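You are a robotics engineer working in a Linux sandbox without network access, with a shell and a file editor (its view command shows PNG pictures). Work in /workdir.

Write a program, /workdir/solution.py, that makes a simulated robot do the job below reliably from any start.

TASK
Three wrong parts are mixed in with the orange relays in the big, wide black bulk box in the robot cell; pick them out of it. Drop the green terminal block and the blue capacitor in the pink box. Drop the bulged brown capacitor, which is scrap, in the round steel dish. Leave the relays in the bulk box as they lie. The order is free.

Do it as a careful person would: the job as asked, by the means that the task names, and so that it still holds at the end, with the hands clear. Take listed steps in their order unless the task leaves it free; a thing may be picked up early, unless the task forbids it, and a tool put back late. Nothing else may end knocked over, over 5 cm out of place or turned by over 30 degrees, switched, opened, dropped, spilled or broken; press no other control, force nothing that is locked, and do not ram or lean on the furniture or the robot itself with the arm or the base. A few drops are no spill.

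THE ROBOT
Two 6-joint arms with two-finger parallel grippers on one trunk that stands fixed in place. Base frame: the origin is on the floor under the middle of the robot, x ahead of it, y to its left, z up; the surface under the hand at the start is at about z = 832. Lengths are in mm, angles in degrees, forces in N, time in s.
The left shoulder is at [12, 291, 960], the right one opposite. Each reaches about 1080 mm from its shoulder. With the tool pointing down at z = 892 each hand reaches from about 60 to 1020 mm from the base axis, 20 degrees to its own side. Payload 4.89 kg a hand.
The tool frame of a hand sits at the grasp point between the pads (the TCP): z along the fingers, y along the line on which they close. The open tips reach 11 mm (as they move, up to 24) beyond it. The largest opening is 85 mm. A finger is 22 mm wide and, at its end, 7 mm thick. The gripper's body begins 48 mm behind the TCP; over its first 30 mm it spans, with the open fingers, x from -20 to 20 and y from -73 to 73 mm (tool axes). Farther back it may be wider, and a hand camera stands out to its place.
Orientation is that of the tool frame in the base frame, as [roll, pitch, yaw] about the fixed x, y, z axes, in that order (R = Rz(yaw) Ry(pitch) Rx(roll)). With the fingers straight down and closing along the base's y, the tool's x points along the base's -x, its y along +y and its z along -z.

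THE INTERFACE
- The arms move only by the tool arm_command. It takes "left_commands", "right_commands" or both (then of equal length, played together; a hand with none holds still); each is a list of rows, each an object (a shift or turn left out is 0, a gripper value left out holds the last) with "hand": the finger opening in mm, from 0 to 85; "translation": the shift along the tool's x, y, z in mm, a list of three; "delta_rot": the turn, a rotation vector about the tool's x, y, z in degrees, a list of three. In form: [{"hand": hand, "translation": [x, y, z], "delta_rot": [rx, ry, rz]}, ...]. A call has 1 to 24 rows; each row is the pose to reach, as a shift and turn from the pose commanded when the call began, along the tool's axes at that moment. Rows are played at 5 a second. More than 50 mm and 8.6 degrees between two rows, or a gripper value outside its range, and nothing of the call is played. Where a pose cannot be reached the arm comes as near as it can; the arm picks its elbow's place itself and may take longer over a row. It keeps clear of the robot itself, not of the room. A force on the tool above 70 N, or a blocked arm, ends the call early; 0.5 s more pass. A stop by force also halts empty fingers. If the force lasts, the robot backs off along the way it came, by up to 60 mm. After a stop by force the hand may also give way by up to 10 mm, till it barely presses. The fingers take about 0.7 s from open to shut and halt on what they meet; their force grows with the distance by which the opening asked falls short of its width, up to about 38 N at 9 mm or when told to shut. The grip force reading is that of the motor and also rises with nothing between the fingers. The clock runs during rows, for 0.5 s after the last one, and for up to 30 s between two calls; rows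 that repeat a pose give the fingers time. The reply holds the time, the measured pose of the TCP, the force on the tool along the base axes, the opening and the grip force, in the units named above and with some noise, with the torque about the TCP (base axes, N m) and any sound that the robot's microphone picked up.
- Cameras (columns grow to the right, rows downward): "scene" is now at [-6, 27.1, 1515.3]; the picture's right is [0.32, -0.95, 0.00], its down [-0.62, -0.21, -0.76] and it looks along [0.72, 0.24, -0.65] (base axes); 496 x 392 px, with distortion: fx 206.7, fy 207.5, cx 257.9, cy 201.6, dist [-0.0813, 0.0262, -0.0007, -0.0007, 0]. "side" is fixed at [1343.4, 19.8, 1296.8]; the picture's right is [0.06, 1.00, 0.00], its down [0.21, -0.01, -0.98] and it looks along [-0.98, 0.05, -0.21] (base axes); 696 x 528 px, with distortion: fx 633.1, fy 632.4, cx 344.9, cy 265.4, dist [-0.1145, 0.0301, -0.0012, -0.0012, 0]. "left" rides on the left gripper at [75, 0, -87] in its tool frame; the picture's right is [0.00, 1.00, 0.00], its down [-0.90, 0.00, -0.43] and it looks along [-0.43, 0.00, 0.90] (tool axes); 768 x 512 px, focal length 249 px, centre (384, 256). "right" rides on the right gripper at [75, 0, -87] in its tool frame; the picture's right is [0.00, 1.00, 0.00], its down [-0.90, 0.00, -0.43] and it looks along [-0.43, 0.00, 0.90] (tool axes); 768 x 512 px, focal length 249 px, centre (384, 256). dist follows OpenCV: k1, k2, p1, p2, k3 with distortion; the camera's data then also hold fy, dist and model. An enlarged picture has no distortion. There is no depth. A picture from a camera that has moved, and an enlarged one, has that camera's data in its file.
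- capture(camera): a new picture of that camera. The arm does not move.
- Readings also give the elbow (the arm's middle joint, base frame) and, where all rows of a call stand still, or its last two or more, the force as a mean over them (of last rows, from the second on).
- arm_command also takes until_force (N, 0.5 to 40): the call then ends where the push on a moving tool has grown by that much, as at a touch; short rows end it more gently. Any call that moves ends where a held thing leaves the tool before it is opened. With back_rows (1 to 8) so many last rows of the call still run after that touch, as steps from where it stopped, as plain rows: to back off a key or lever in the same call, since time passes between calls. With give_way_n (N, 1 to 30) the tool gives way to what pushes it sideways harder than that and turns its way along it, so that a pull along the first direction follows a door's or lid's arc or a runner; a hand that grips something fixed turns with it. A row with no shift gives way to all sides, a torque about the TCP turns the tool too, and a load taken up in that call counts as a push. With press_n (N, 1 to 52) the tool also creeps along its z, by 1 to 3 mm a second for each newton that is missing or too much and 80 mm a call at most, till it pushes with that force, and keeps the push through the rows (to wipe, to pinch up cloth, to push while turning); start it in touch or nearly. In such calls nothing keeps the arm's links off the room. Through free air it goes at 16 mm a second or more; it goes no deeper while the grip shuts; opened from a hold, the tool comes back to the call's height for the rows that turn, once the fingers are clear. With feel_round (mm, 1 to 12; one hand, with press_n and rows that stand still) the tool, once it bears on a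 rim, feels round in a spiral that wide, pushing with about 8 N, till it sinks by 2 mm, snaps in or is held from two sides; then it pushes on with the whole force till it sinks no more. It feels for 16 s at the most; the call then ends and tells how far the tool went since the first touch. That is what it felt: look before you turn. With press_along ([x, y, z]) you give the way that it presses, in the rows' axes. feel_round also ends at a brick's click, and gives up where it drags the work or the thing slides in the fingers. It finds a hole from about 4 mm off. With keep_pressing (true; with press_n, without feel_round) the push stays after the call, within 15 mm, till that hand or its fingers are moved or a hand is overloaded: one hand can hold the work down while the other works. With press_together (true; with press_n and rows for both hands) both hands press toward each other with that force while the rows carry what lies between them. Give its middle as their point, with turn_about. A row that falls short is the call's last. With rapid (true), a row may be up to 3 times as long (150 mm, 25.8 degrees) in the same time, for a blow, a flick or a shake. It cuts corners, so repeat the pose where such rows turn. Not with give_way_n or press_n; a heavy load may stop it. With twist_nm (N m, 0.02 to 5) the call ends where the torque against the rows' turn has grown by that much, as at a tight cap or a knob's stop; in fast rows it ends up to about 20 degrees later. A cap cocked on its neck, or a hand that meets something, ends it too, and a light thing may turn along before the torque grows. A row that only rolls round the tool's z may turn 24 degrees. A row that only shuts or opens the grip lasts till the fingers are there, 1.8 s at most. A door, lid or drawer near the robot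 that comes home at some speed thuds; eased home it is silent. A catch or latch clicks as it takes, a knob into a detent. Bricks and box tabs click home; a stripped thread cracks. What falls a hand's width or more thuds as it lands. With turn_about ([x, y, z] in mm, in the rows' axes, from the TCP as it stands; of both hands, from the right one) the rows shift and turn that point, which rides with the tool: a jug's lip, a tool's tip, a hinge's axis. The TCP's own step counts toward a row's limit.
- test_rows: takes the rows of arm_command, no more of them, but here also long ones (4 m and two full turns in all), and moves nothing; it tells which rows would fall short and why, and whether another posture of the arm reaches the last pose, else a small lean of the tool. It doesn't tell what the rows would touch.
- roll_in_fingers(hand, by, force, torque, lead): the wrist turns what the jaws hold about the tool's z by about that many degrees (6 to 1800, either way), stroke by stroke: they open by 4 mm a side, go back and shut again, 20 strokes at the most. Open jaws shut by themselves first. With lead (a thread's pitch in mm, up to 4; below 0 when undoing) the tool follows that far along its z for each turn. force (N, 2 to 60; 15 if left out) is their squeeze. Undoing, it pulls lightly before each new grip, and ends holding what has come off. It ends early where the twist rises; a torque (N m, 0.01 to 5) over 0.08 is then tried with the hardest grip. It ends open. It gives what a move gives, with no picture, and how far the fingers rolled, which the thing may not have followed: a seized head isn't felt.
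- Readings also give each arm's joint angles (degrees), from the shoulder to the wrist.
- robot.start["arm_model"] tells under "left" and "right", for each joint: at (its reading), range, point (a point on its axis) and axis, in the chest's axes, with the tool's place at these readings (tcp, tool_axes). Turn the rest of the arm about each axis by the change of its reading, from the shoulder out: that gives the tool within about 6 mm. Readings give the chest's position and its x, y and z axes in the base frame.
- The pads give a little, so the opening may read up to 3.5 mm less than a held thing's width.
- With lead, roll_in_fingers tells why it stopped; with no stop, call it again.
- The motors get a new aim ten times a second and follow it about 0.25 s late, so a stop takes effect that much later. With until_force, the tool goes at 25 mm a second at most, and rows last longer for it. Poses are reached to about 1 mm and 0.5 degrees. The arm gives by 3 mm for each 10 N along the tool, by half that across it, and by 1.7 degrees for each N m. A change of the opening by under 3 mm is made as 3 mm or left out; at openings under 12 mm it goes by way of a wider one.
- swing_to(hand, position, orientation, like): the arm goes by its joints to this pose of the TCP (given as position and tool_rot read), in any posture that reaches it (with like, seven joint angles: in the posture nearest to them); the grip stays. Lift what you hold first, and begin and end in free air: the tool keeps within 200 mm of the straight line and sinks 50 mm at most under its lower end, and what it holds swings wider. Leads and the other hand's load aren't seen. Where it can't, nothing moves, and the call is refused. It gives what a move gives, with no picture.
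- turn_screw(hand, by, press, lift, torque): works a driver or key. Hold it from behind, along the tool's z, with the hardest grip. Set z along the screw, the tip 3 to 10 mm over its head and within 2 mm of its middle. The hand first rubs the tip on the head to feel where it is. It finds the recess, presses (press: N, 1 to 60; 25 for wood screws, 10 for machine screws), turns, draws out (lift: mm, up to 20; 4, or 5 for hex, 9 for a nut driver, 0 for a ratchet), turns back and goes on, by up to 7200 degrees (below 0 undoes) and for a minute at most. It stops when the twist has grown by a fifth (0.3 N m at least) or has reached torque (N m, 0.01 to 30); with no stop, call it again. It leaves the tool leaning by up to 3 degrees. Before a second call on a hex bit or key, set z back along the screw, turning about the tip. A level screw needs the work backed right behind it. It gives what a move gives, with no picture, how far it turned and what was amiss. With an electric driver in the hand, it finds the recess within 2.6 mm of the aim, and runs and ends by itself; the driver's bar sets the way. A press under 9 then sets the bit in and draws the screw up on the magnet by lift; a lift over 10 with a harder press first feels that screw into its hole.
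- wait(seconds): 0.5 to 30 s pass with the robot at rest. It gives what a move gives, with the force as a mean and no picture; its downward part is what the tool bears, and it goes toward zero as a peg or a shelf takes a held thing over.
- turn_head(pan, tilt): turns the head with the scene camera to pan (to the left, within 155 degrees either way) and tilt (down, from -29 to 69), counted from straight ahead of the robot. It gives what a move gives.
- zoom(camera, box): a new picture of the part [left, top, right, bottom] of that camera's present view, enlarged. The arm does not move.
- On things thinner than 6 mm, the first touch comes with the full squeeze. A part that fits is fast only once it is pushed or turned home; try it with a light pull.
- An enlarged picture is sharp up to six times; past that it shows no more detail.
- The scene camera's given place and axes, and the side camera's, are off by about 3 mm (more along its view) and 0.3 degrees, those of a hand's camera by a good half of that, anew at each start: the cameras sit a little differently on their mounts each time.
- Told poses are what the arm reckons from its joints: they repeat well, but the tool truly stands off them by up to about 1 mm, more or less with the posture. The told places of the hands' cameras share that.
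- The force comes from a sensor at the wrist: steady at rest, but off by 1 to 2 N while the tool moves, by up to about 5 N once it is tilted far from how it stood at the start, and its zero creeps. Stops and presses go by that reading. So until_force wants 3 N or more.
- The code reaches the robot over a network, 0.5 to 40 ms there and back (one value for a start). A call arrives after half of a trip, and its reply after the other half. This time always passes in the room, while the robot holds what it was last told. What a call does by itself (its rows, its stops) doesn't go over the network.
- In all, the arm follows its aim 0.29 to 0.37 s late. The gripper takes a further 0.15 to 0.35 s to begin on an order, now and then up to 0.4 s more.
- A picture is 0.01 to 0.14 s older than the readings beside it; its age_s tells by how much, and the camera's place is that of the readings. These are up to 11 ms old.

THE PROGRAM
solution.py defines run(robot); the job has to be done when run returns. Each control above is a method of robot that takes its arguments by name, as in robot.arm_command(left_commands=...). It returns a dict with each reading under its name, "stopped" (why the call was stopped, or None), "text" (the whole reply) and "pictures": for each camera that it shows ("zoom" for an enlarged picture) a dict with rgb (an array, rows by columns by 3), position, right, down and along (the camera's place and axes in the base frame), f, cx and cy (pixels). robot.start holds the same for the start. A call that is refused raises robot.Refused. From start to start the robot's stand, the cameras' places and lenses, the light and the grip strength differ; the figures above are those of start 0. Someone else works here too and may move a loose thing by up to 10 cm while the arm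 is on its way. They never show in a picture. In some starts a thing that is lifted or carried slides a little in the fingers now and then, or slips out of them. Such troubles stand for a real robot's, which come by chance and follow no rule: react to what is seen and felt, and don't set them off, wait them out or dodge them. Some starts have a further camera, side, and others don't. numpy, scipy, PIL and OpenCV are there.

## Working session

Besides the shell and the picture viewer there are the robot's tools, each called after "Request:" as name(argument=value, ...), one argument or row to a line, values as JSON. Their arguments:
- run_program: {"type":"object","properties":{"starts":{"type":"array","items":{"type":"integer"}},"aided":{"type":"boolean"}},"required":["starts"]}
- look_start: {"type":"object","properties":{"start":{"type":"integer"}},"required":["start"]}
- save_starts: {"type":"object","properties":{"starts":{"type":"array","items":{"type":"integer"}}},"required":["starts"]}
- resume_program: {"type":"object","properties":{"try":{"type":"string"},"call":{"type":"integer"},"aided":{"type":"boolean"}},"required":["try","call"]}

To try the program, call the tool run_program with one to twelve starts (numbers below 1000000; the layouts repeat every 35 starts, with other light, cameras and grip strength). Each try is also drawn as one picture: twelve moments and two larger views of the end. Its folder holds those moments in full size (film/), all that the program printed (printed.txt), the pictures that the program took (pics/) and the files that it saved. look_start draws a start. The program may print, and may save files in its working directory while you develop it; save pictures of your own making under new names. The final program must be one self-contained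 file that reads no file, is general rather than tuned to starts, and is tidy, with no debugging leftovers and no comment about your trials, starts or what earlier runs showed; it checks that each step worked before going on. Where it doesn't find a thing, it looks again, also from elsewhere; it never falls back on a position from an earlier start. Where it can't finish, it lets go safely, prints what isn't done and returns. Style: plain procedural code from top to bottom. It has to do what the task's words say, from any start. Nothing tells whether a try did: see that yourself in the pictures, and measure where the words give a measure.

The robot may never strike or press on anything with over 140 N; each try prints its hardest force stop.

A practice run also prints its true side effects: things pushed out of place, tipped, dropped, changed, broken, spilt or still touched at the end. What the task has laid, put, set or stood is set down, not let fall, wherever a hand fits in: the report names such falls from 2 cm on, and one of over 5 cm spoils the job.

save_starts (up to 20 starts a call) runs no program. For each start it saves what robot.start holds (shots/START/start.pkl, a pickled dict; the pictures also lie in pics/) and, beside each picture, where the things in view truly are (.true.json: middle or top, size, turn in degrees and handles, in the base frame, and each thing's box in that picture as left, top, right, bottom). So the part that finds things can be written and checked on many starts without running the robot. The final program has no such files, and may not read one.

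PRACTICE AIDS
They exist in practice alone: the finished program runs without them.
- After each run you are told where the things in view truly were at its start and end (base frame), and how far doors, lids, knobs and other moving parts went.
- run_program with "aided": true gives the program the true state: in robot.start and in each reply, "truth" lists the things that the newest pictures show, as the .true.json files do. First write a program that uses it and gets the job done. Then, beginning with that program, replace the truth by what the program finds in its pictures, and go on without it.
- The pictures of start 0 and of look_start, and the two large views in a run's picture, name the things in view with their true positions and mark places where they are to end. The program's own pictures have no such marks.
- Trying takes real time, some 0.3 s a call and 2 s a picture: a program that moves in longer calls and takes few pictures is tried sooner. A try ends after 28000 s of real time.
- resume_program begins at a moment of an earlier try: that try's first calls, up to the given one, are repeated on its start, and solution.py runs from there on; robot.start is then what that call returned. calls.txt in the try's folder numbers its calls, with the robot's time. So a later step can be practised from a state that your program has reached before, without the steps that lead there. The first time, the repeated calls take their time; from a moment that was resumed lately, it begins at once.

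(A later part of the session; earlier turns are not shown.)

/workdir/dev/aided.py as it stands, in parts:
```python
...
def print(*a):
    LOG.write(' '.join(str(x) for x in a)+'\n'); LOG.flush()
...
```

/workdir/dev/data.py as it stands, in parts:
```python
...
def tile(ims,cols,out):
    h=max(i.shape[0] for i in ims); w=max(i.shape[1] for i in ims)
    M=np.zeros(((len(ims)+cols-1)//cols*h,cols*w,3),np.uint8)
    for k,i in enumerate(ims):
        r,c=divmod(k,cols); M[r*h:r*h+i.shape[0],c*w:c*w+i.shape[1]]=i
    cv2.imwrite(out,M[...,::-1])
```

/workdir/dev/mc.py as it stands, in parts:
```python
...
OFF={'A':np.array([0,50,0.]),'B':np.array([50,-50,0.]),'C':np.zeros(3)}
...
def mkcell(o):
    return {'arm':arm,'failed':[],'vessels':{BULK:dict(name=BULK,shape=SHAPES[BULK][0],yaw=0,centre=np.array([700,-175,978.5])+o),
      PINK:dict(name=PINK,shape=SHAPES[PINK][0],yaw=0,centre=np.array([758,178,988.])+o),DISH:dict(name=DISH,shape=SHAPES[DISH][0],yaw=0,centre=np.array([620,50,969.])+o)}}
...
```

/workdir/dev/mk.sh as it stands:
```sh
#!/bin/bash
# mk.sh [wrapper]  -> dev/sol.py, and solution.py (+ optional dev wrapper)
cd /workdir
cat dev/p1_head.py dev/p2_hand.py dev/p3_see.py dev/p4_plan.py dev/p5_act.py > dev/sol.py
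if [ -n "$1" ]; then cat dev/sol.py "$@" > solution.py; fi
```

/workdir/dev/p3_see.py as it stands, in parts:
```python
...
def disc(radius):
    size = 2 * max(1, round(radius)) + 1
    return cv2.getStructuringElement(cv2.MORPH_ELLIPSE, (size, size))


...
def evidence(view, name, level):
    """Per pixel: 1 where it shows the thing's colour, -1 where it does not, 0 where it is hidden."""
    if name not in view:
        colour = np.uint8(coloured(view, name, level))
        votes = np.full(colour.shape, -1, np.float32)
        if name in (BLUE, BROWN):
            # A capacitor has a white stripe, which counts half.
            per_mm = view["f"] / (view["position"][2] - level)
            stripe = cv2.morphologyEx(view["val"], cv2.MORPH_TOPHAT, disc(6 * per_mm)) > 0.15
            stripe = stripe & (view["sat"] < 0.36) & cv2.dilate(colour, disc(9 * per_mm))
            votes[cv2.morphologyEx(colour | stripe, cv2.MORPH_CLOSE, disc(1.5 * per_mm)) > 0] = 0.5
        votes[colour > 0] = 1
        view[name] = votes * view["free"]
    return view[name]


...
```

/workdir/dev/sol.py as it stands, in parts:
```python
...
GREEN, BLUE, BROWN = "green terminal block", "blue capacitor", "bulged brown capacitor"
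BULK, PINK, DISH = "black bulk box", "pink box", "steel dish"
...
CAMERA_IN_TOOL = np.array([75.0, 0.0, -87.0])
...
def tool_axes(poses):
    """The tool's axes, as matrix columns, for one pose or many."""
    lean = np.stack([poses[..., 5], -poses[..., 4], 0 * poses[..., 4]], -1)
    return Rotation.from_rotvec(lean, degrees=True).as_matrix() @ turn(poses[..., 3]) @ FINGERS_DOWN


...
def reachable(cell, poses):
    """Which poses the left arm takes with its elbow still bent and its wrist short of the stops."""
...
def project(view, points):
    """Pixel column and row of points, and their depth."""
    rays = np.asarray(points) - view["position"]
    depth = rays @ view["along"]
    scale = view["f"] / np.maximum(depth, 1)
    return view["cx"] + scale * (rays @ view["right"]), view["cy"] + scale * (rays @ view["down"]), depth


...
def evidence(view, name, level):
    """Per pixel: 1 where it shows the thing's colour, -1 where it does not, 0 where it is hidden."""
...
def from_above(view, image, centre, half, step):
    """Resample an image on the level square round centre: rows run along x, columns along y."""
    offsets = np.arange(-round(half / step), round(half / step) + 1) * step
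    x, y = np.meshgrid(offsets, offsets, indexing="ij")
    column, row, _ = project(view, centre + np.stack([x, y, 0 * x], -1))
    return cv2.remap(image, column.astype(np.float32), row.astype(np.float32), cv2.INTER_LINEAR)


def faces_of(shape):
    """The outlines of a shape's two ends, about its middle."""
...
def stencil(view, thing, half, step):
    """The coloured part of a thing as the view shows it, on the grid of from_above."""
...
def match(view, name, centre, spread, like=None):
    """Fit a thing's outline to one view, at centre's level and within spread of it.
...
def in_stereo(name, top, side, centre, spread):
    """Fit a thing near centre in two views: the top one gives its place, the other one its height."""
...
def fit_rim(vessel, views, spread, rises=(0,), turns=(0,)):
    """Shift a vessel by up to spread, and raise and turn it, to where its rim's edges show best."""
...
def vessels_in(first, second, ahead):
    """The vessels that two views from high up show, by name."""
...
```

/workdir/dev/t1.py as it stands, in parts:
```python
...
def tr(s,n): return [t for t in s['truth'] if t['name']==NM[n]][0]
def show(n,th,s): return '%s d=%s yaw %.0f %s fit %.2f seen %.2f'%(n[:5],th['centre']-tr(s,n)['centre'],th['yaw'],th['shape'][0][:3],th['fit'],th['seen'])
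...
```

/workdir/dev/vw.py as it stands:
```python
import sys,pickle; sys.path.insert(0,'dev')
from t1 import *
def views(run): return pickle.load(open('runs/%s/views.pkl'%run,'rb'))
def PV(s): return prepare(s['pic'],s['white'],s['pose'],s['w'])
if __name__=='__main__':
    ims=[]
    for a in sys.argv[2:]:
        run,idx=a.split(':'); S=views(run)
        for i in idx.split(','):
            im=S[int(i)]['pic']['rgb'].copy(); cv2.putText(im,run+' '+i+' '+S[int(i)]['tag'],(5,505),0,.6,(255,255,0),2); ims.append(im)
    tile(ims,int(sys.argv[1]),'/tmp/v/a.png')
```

View /tmp/v/a.png

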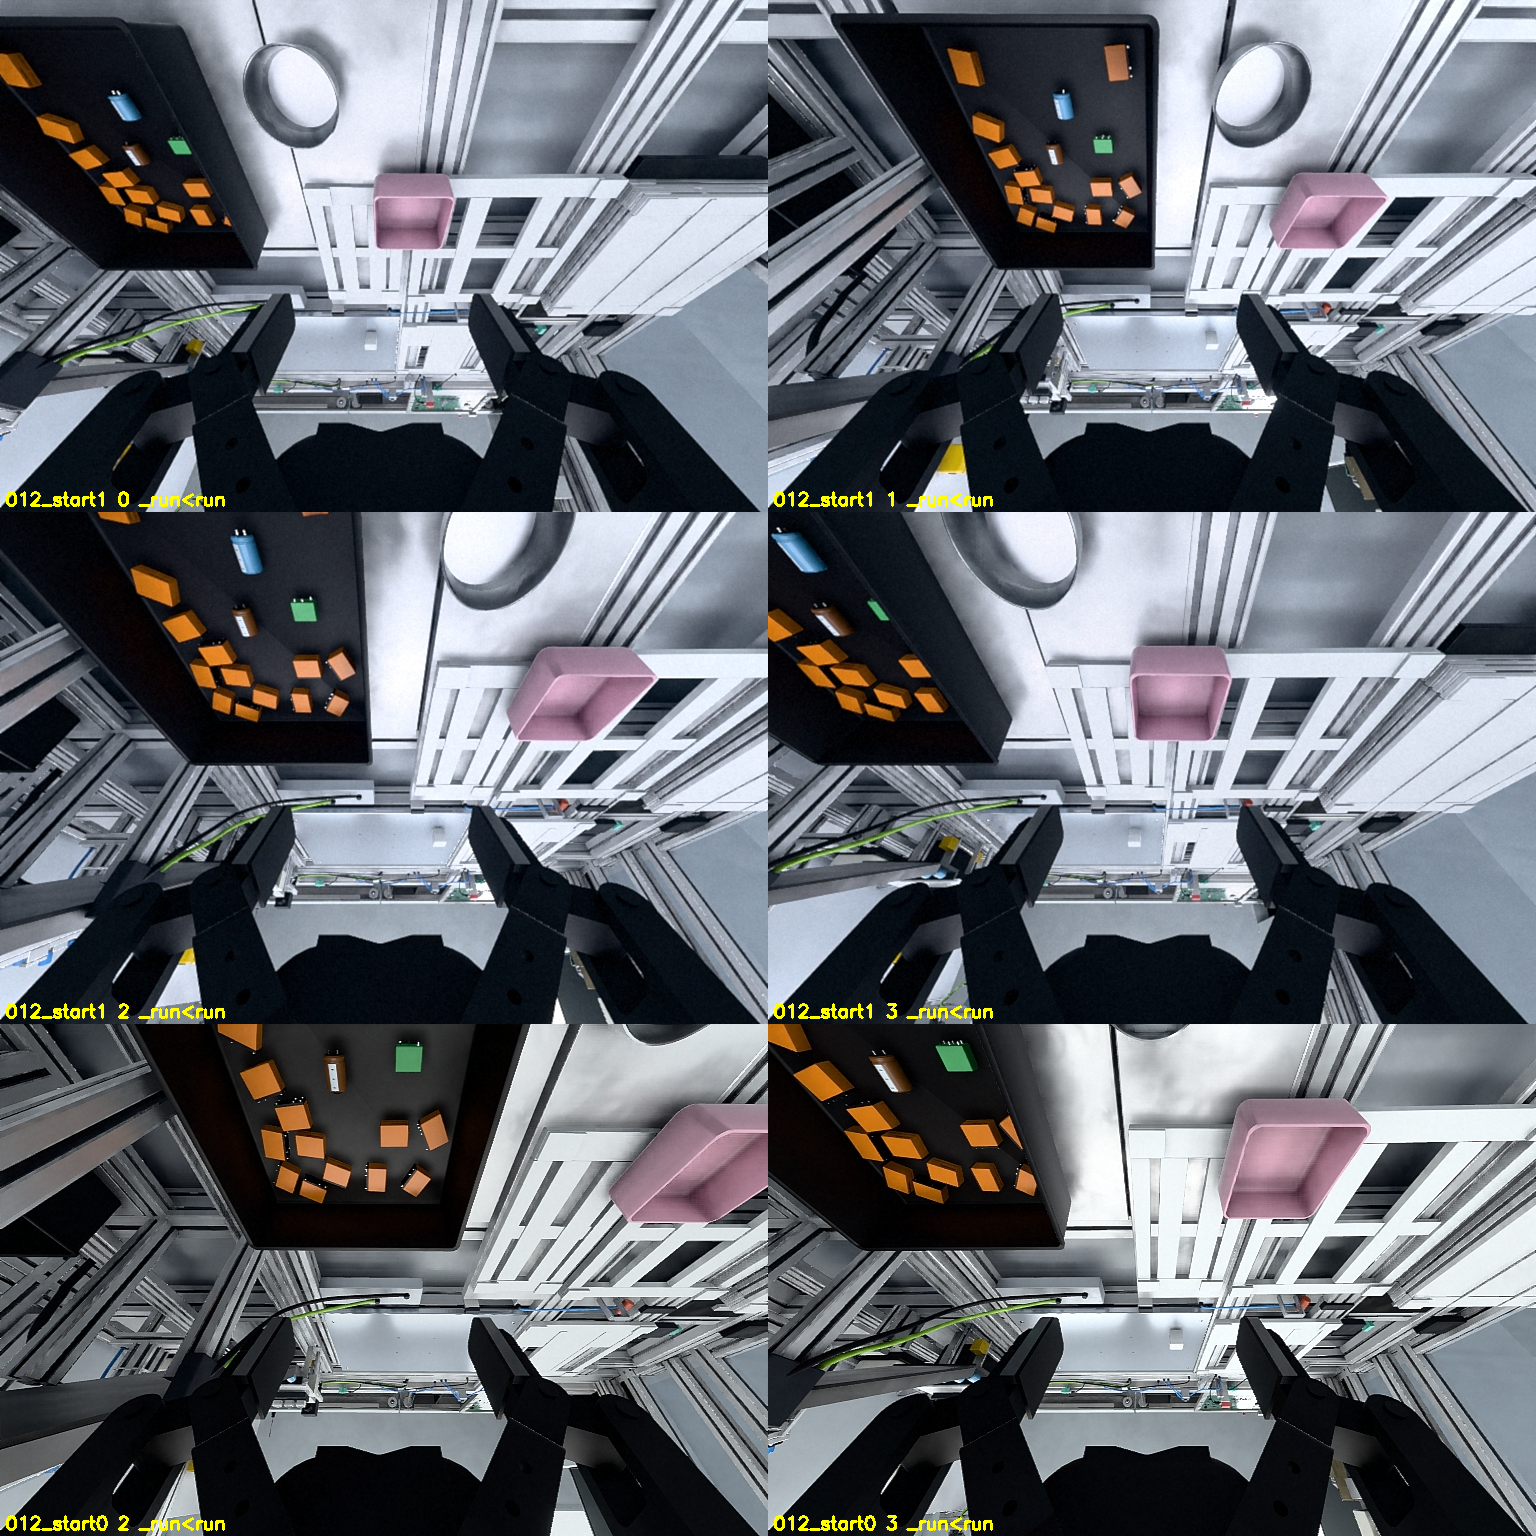

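```bash
cd /workdir && cat > dev/t6.py <<'EOF'
import sys; sys.path.insert(0,'dev')
from mc import *
def cam(pose):
    ax=tool_axes(pose); return dict(position=pose[:3]+ax@CAMERA_IN_TOOL,right=ax@[0,1,0],down=ax@[-.9,0,-.43],along=ax@[-.43,0,.9],f=249,cx=384,cy=256)
for lean in (12,15,18):
  for x in (620,640,660,680):
    for z in (1220,1250):
      out=[]
      for y in (70,-110):
        pose=np.array([x,y,z,0,lean,0.]); c=cam(pose); P=[]
        for o in OFF.values():
            for v in mkcell(o)['vessels'].values(): P.append(np.vstack(faces_of(v['shape']))+v['centre'])
        u,r,_=project(c,np.vstack(P)); out+=[u.min(),u.max(),r.min(),r.max(),reachable(mkcell(o),pose)]
      print(lean,x,z,np.round(out))
EOF
python3 dev/t6.py
```

```text
12 620 1220 [ -5. 539. 102. 327.   1. 165. 675. 102. 327.   1.]
12 620 1250 [ 27. 529.  99. 313.   1. 183. 655.  99. 313.   1.]
12 640 1220 [-23. 545.  81. 319.   1. 154. 686.  81. 319.   1.]
12 640 1250 [ 12. 534.  80. 306.   1. 174. 665.  80. 306.   0.]
12 660 1220 [-47. 552.  52. 312.   1. 143. 698.  52. 312.   0.]
12 660 1250 [ -5. 540.  53. 298.   1. 164. 675.  53. 298.   0.]
12 680 1220 [-73. 559.  19. 303.   1. 130. 711.  19. 303.   0.]
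12 680 1250 [-24. 546.  24. 290.   1. 154. 686.  24. 290.   0.]
15 620 1220 [-17. 541.  87. 316.   1. 159. 677.  87. 316.   1.]
15 620 1250 [ 18. 531.  84. 303.   1. 177. 658.  84. 303.   1.]
15 640 1220 [-42. 547.  66. 309.   1. 147. 690.  66. 309.   1.]
15 640 1250 [ -0. 536.  64. 296.   1. 167. 669.  64. 296.   1.]
15 660 1220 [-69. 554.  35. 302.   1. 134. 703.  35. 302.   1.]
15 660 1250 [-23. 542.  36. 288.   1. 156. 680.  36. 288.   0.]
15 680 1220 [-101.  562.   -1.  294.    1.  119.  717.   -1.  294.    0.]
15 680 1250 [-48. 549.   4. 280.   1. 144. 693.   4. 280.   0.]
18 620 1220 [-34. 543.  72. 306.   1. 153. 681.  72. 306.   1.]
18 620 1250 [  4. 533.  68. 293.   1. 171. 662.  68. 293.   1.]
18 640 1220 [-63. 550.  48. 299.   1. 139. 694.  48. 299.   1.]
18 640 1250 [-19. 539.  46. 286.   1. 160. 674.  46. 286.   1.]
18 660 1220 [-96. 557.  16. 292.   1. 124. 708.  16. 292.   1.]
18 660 1250 [-46. 545.  17. 278.   1. 147. 686.  17. 278.   1.]
18 680 1220 [-133.  566.  -24.  284.    1.  107.  724.  -24.  284.    1.]
18 680 1250 [-76. 553. -19. 271.   1. 133. 700. -19. 271.   0.]
```

```bash
cd /workdir && cat > dev/t7.py <<'EOF'
import sys; sys.path.insert(0,'dev')
from vw import *
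for run in sys.argv[1:]:
    S=views(run.split('/')[-1]); a,b=PV(S[0]),PV(S[1]); s=S[-1]
    t=time.time(); F=vessels_in(a,b,np.array([700,0.])); print(run,'%.1fs'%(time.time()-t))
    for n,v in F.items():
        try: print('   ',show(n,v,S[1]) if 'seen' in v else (n,v['centre']-tr(S[1],n)['centre'],round(v['fit'],2)))
        except IndexError: print('   ',n,v['centre'],v['yaw'],v['fit'])
        if n!=DISH:
            r=fit_rim(v,[a,b],12,rises=range(-14,15),turns=(-2,0,2))
            print('        rim',r['centre'],r['yaw'],round(r['fit'],2))
EOF
python3 dev/t7.py runs/012_*
```

```text
runs/012_start0 8.0s
    black d=[18.2 -1.9  2.1] yaw -90 tub fit 0.31 seen 0.99
        rim [ 728.7 -138.9  970.1] -90 0.48
    pink  d=[-4.1 -0.7  0.8] yaw -92 tub fit 0.98 seen 1.00
        rim [758.4 227.3 988.8] -94 0.53
runs/012_start1 8.7s
    black d=[-3.  -2.5  1.1] yaw 0 tub fit 0.90 seen 1.00
        rim [ 747.  -226.   980.1] 0 0.71
    pink  d=[-1.5 -2.1 -2.1] yaw -91 tub fit 0.98 seen 1.00
        rim [811.  127.4 981.9] -91 0.53
    ('steel dish', array([ 0. , -1.5, -1.4]), np.float32(0.88))
runs/012_start2 8.0s
    black d=[ 17.4 -22.    2.9] yaw -90 tub fit 0.36 seen 0.98
        rim [ 729.4 -194.   969.9] -90 0.37
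    pink  d=[-0.7 -0.1 -4.3] yaw -91 tub fit 0.98 seen 1.00
        rim [763.3 179.4 981.7] -93 0.53
```

```bash
cd /workdir && cat > dev/t8.py <<'EOF'
import sys; sys.path.insert(0,'dev')
from vw import *
ims=[]
for run in sys.argv[1:]:
    S=views(run.split('/')[-1]); b=PV(S[1])
    e=evidence(b,BULK,980); ims+=[b['rgb'],np.dstack([np.uint8(127+127*e)]*3)]
tile(ims,2,'/tmp/v/a.png')
EOF
python3 dev/t8.py runs/012_start0 runs/012_start2
```

```text
(no output)
```

View /tmp/v/a.png

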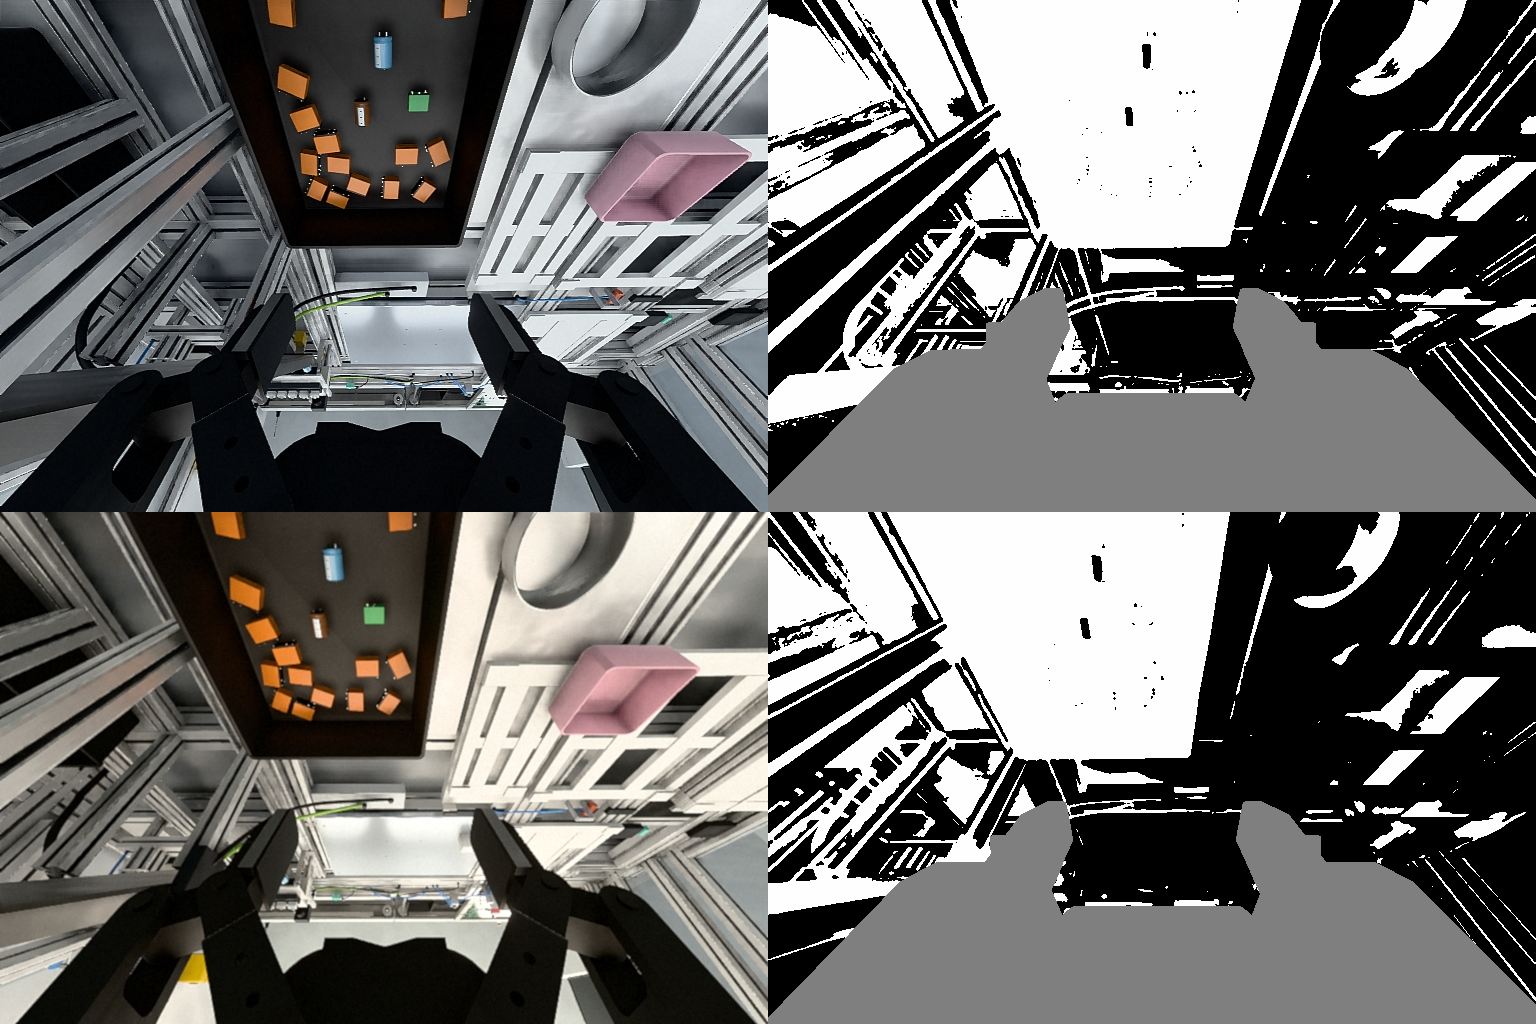

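```bash
cd /workdir && cat > dev/t9.py <<'EOF'
import sys; sys.path.insert(0,'dev')
from vw import *
for run in sys.argv[1:]:
    S=views(run.split('/')[-1]); 
    T=[t for s in S for t in s['truth'] if t['name']==BULK]
    if not T: continue
    c=np.array(T[0]['centre'],float); n=0
    for i,s in enumerate(S):
        if i==1 or (s['tag'].startswith('look_at<likely') and n<2):
            n+=i!=1
            v=PV(s); box=match(v,BULK,c+[20,-15,0],120); t=time.time()
            a=fit_rim(box,[v],45,turns=range(-3,4)); b=fit_rim(box,[v],45,turns=range(87,94))
            print(run[5:],i,s['pose'],'match %.2f %.2f'%(box['fit'],box['seen']),box['centre']-c,box['yaw'],'| %.2f'%a['fit'],a['centre']-c,a['yaw'],'| %.2f'%b['fit'],b['yaw'],'%.1fs'%(time.time()-t))
EOF
python3 dev/t9.py runs/008_* runs/011_* runs/012_*
```

```text
008_start0 1 [ 599.5  -99.8 1180.5    0.1    0.1    0.1] match 0.87 0.94 [-1.3  1.7  0. ] 1 | 0.66 [-1.3  1.7  0. ] 0 | 0.38 90 0.6s
008_start1 1 [ 600.5  -99.7 1179.4    0.    -0.     0. ] match 0.88 0.74 [-15.  -22.6   0. ] -91 | 0.44 [-24.  -19.6   0. ] -91 | 0.53 1 0.4s
011_start1 1 [ 600.5  -99.9 1179.9    0.    -0.     0. ] match 0.87 0.74 [-13.5 -22.6   0. ] -91 | 0.44 [-24.  -19.6   0. ] -91 | 0.55 1 0.4s
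011_start1 4 [ 736.  -214.  1186.2   59.9   21.1  -21.1] match 0.81 0.84 [-2.8  0.2  0. ] 1 | 0.48 [ 4.7 -4.3  0. ] 0 | 0.34 90 0.4s
011_start1 10 [ 677.8 -185.2 1186.9  120.    14.6  -13.7] match 0.93 0.97 [0.2 0.2 0. ] 0 | 0.68 [ 4.7 -2.8  0. ] 0 | 0.43 90 0.5s
011_start14 1 [ 600.3 -100.  1179.7   -0.     0.     0.1] match 0.88 0.74 [-11.9 -21.1   0. ] -92 | 0.44 [-23.9 -19.6   0. ] -91 | 0.56 1 0.6s
011_start14 4 [ 754.8 -191.1 1188.3   59.9   21.7  -20.6] match 0.75 0.88 [-4.3  1.7  0. ] 1 | 0.46 [ 3.2 -2.8  0. ] -1 | 0.35 90 0.7s
011_start14 8 [ 679.6 -185.6 1189.1  120.2   14.3  -13.6] match 0.94 0.97 [-2.8  1.7  0. ] 0 | 0.66 [ 3.2 -1.3  0. ] 0 | 0.45 90 0.4s
011_start19 1 [ 601.1 -100.2 1179.1   -0.1    0.     0.1] match 0.87 0.84 [6.3 0.2 0. ] 0 | 0.74 [-2.7 -1.3  0. ] 0 | 0.47 92 0.3s
011_start19 2 [ 649.9 -111.7 1182.2   90.3    7.5   -6.8] match 0.94 1.00 [-4.3  0.2  0. ] 0 | 0.88 [0.2 0.2 0. ] -1 | 0.52 89 0.3s
011_start19 8 [ 651.2 -112.6 1181.7   90.     7.2   -6.5] match 0.93 1.00 [-4.3  0.2  0. ] 0 | 0.89 [0.2 0.2 0. ] -1 | 0.50 90 0.4s
011_start23 1 [ 599.5  -99.6 1180.2    0.1   -0.     0.1] match 0.85 0.85 [-1.3  0.2  0. ] 0 | 0.69 [-4.3  0.2  0. ] 0 | 0.43 92 0.4s
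011_start23 2 [ 682.6 -119.5 1184.6   59.8    7.3   -7. ] match 0.80 0.97 [-4.3  0.2  0. ] 0 | 0.68 [1.7 0.2 0. ] 0 | 0.48 90 0.4s
011_start23 8 [ 650.5 -109.7 1183.    90.2    7.5   -6.5] match 0.81 1.00 [-4.3 -1.3  0. ] 0 | 0.74 [3.2 0.2 0. ] 0 | 0.54 90 0.4s
011_start25 1 [ 599.4  -99.8 1179.6    0.     0.2    0.1] match 0.84 0.85 [-1.3  1.7  0. ] 0 | 0.71 [-4.3  1.7  0. ] 0 | 0.44 93 0.4s
011_start25 2 [ 682.7 -117.6 1185.4   59.9    6.9   -6.9] match 0.89 0.97 [-7.4 -1.3  0. ] 0 | 0.70 [0.1 0.2 0. ] 0 | 0.48 90 0.4s
011_start25 6 [ 575.  -188.2 1184.6 -179.9    7.    -6.7] match 0.81 0.75 [-1.3  0.2  0. ] -1 | 0.53 [ 0.2 -2.8  0. ] 0 | 0.52 90 0.4s
011_start8 1 [ 600.1  -99.7 1180.3   -0.     0.     0.1] match 0.84 0.85 [0.2 0.2 0. ] 0 | 0.70 [-2.8  1.7  0. ] 0 | 0.44 91 0.5s
011_start8 2 [ 685.4 -118.2 1180.4   60.     7.4   -6.8] match 0.91 0.97 [-5.9  1.7  0. ] -1 | 0.76 [-1.4  0.2  0. ] -1 | 0.45 90 0.4s
011_start8 8 [ 653.7 -108.4 1182.3   89.7    7.2   -6.9] match 0.91 1.00 [-5.9  0.2  0. ] 0 | 0.85 [1.6 0.2 0. ] 0 | 0.52 90 0.4s
012_start0 1 [ 699.  -110.2 1219.5   -0.4   20.2    0.1] match 0.80 1.00 [ 18.5 -19.6   0. ] -90 | 0.49 [20.  17.9  0. ] -90 | 0.56 -1 0.4s
012_start1 1 [ 700.5 -109.8 1219.4    0.1   20.1    0.1] match 0.83 1.00 [ 0.2 -1.3  0. ] -1 | 0.89 [-2.8 -2.8  0. ] 0 | 0.45 90 0.4s
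012_start2 1 [ 700.4 -109.5 1219.8    0.1   20.3    0.1] match 0.82 1.00 [ 20.  -25.6   0. ] -90 | 0.49 [20.  17.9  0. ] -89 | 0.62 1 0.4s
```

```bash
cd /workdir && cat > dev/t10.py <<'EOF'
import sys; sys.path.insert(0,'dev')
from vw import *
name={'b':BLUE,'r':BROWN,'g':GREEN}[sys.argv[1]]
ims=[]
for run in sys.argv[2:]:
    S=views(run.split('/')[-1])
    idx=[i for i,s in enumerate(S) if s['tag']=='look_at<locate']
    for i,j in zip(idx[::2],idx[1::2]):
        t=[t for t in S[j]['truth'] if t['name']==name][0]; c=np.array(t['centre'],float)
        top,side=PV(S[j]),PV(S[i])
        if np.linalg.norm(top['position'][:2]-c[:2])>35 or c[1]>-30: continue
        th=in_stereo(name,top,side,c,14); a=match(top,name,th['centre'],7,th); b=match(side,name,th['centre'],7,th)
        print(run,j,'top %.2f side %.2f'%(a['fit'],b['fit']),th['centre']-c)
        for v,m in ((top,a),(side,b)):
            im=from_above(v,v['rgb'],m['centre'],24,.25).copy(); e=from_above(v,evidence(v,name,c[2]),m['centre'],24,.25)
            e=np.dstack([np.uint8(127+127*e)]*3).copy(); st=np.uint8(stencil(v,m,24,.25)); cs,_=cv2.findContours(st,cv2.RETR_LIST,cv2.CHAIN_APPROX_NONE)
            cv2.drawContours(e,cs,-1,(255,0,0),1); ims+=[im,e]
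tile(ims,8,'/tmp/v/a.png')
EOF
python3 dev/t10.py b runs/011_*
```

```text
runs/011_start1 12 top 0.81 side 0.93 [ 2.9  0.5 -4.9]
runs/011_start14 16 top 0.82 side 0.95 [ 1.5  1.5 -6.6]
runs/011_start19 10 top 0.75 side 0.81 [ 0.4  0.5 -6.6]
runs/011_start23 10 top 0.74 side 0.81 [ 2.4 -1.  -2.6]
runs/011_start25 14 top 0.77 side 0.84 [ 1.5 -1.9 -3.1]
runs/011_start8 10 top 0.75 side 0.79 [ 0.5  0.5 -5.2]
runs/011_start8 14 top 0.70 side 0.81 [-0.5  0.5 -0.1]
runs/011_start8 18 top 0.88 side 0.90 [-0.   1.4  2. ]
runs/011_start8 22 top 0.90 side 0.91 [-1.   1.4 -0. ]
runs/011_start8 26 top 0.85 side 0.85 [-0.9  1.  -3.5]
runs/011_start8 30 top 0.93 side 0.88 [-1.   0.5 -1.6]
```

View /tmp/v/a.png

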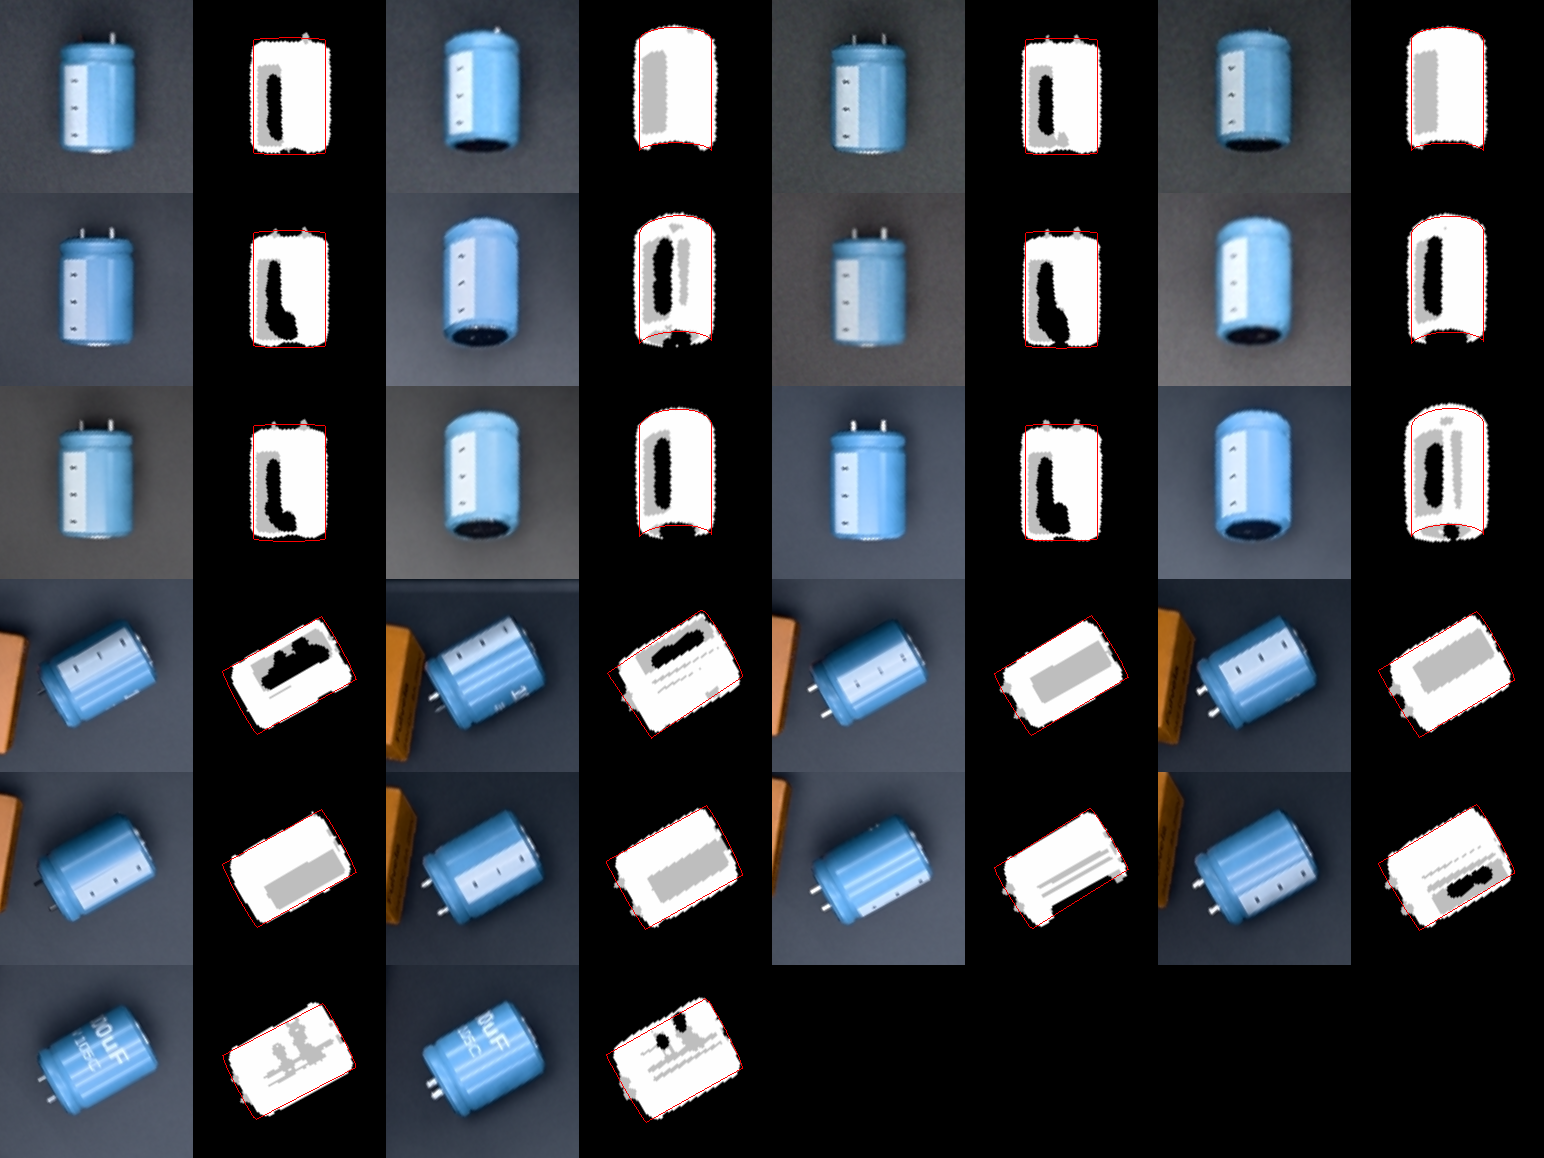

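```bash
cd /workdir && python3 - <<'EOF'
import re
p='dev/p3_see.py'; s=open(p).read()
s=s.replace('''            stripe = cv2.morphologyEx(view["val"], cv2.MORPH_TOPHAT, disc(6 * per_mm)) > 0.15
''','''            stripe = cv2.morphologyEx(view["val"] * (1 - view["sat"]), cv2.MORPH_TOPHAT, disc(6 * per_mm)) > 0.12
''')
open(p,'w').write(s)
EOF
dev/mk.sh; python3 dev/t10.py r runs/011_*;  python3 dev/t10.py b runs/011_*
```

```text
runs/011_start1 18 top 0.91 side 0.91 [ 2.9 -0.  -1.7]
runs/011_start14 22 top 0.91 side 0.91 [ 2.9  0.5 -3.6]
runs/011_start19 16 top 0.88 side 0.88 [ 1.   0.5 -1.7]
runs/011_start23 16 top 0.93 side 0.91 [ 1.9 -1.5 -5. ]
runs/011_start25 20 top 0.92 side 0.94 [ 0.  -1.4 -5.7]
runs/011_start8 36 top 0.91 side 0.91 [ 0.5 -0.  -2.4]
runs/011_start1 12 top 0.91 side 0.93 [ 2.9  0.5 -4.9]
runs/011_start14 16 top 0.92 side 0.95 [ 1.5  1.5 -6.6]
runs/011_start19 10 top 0.92 side 0.95 [ 0.4  0.5 -6.6]
runs/011_start23 10 top 0.88 side 0.96 [ 2.4 -1.  -2.6]
runs/011_start25 14 top 0.91 side 0.96 [ 1.5 -1.9 -3.1]
runs/011_start8 10 top 0.92 side 0.89 [ 0.5  0.5 -5.2]
runs/011_start8 14 top 0.90 side 0.90 [-0.5  0.5 -0.1]
runs/011_start8 18 top 0.90 side 0.91 [-0.   1.4  1. ]
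runs/011_start8 22 top 0.92 side 0.92 [-0.5  1.   0.5]
runs/011_start8 26 top 0.93 side 0.92 [-0.5  1.4 -2.5]
runs/011_start8 30 top 0.93 side 0.91 [-1.   0.5 -2.1]
```

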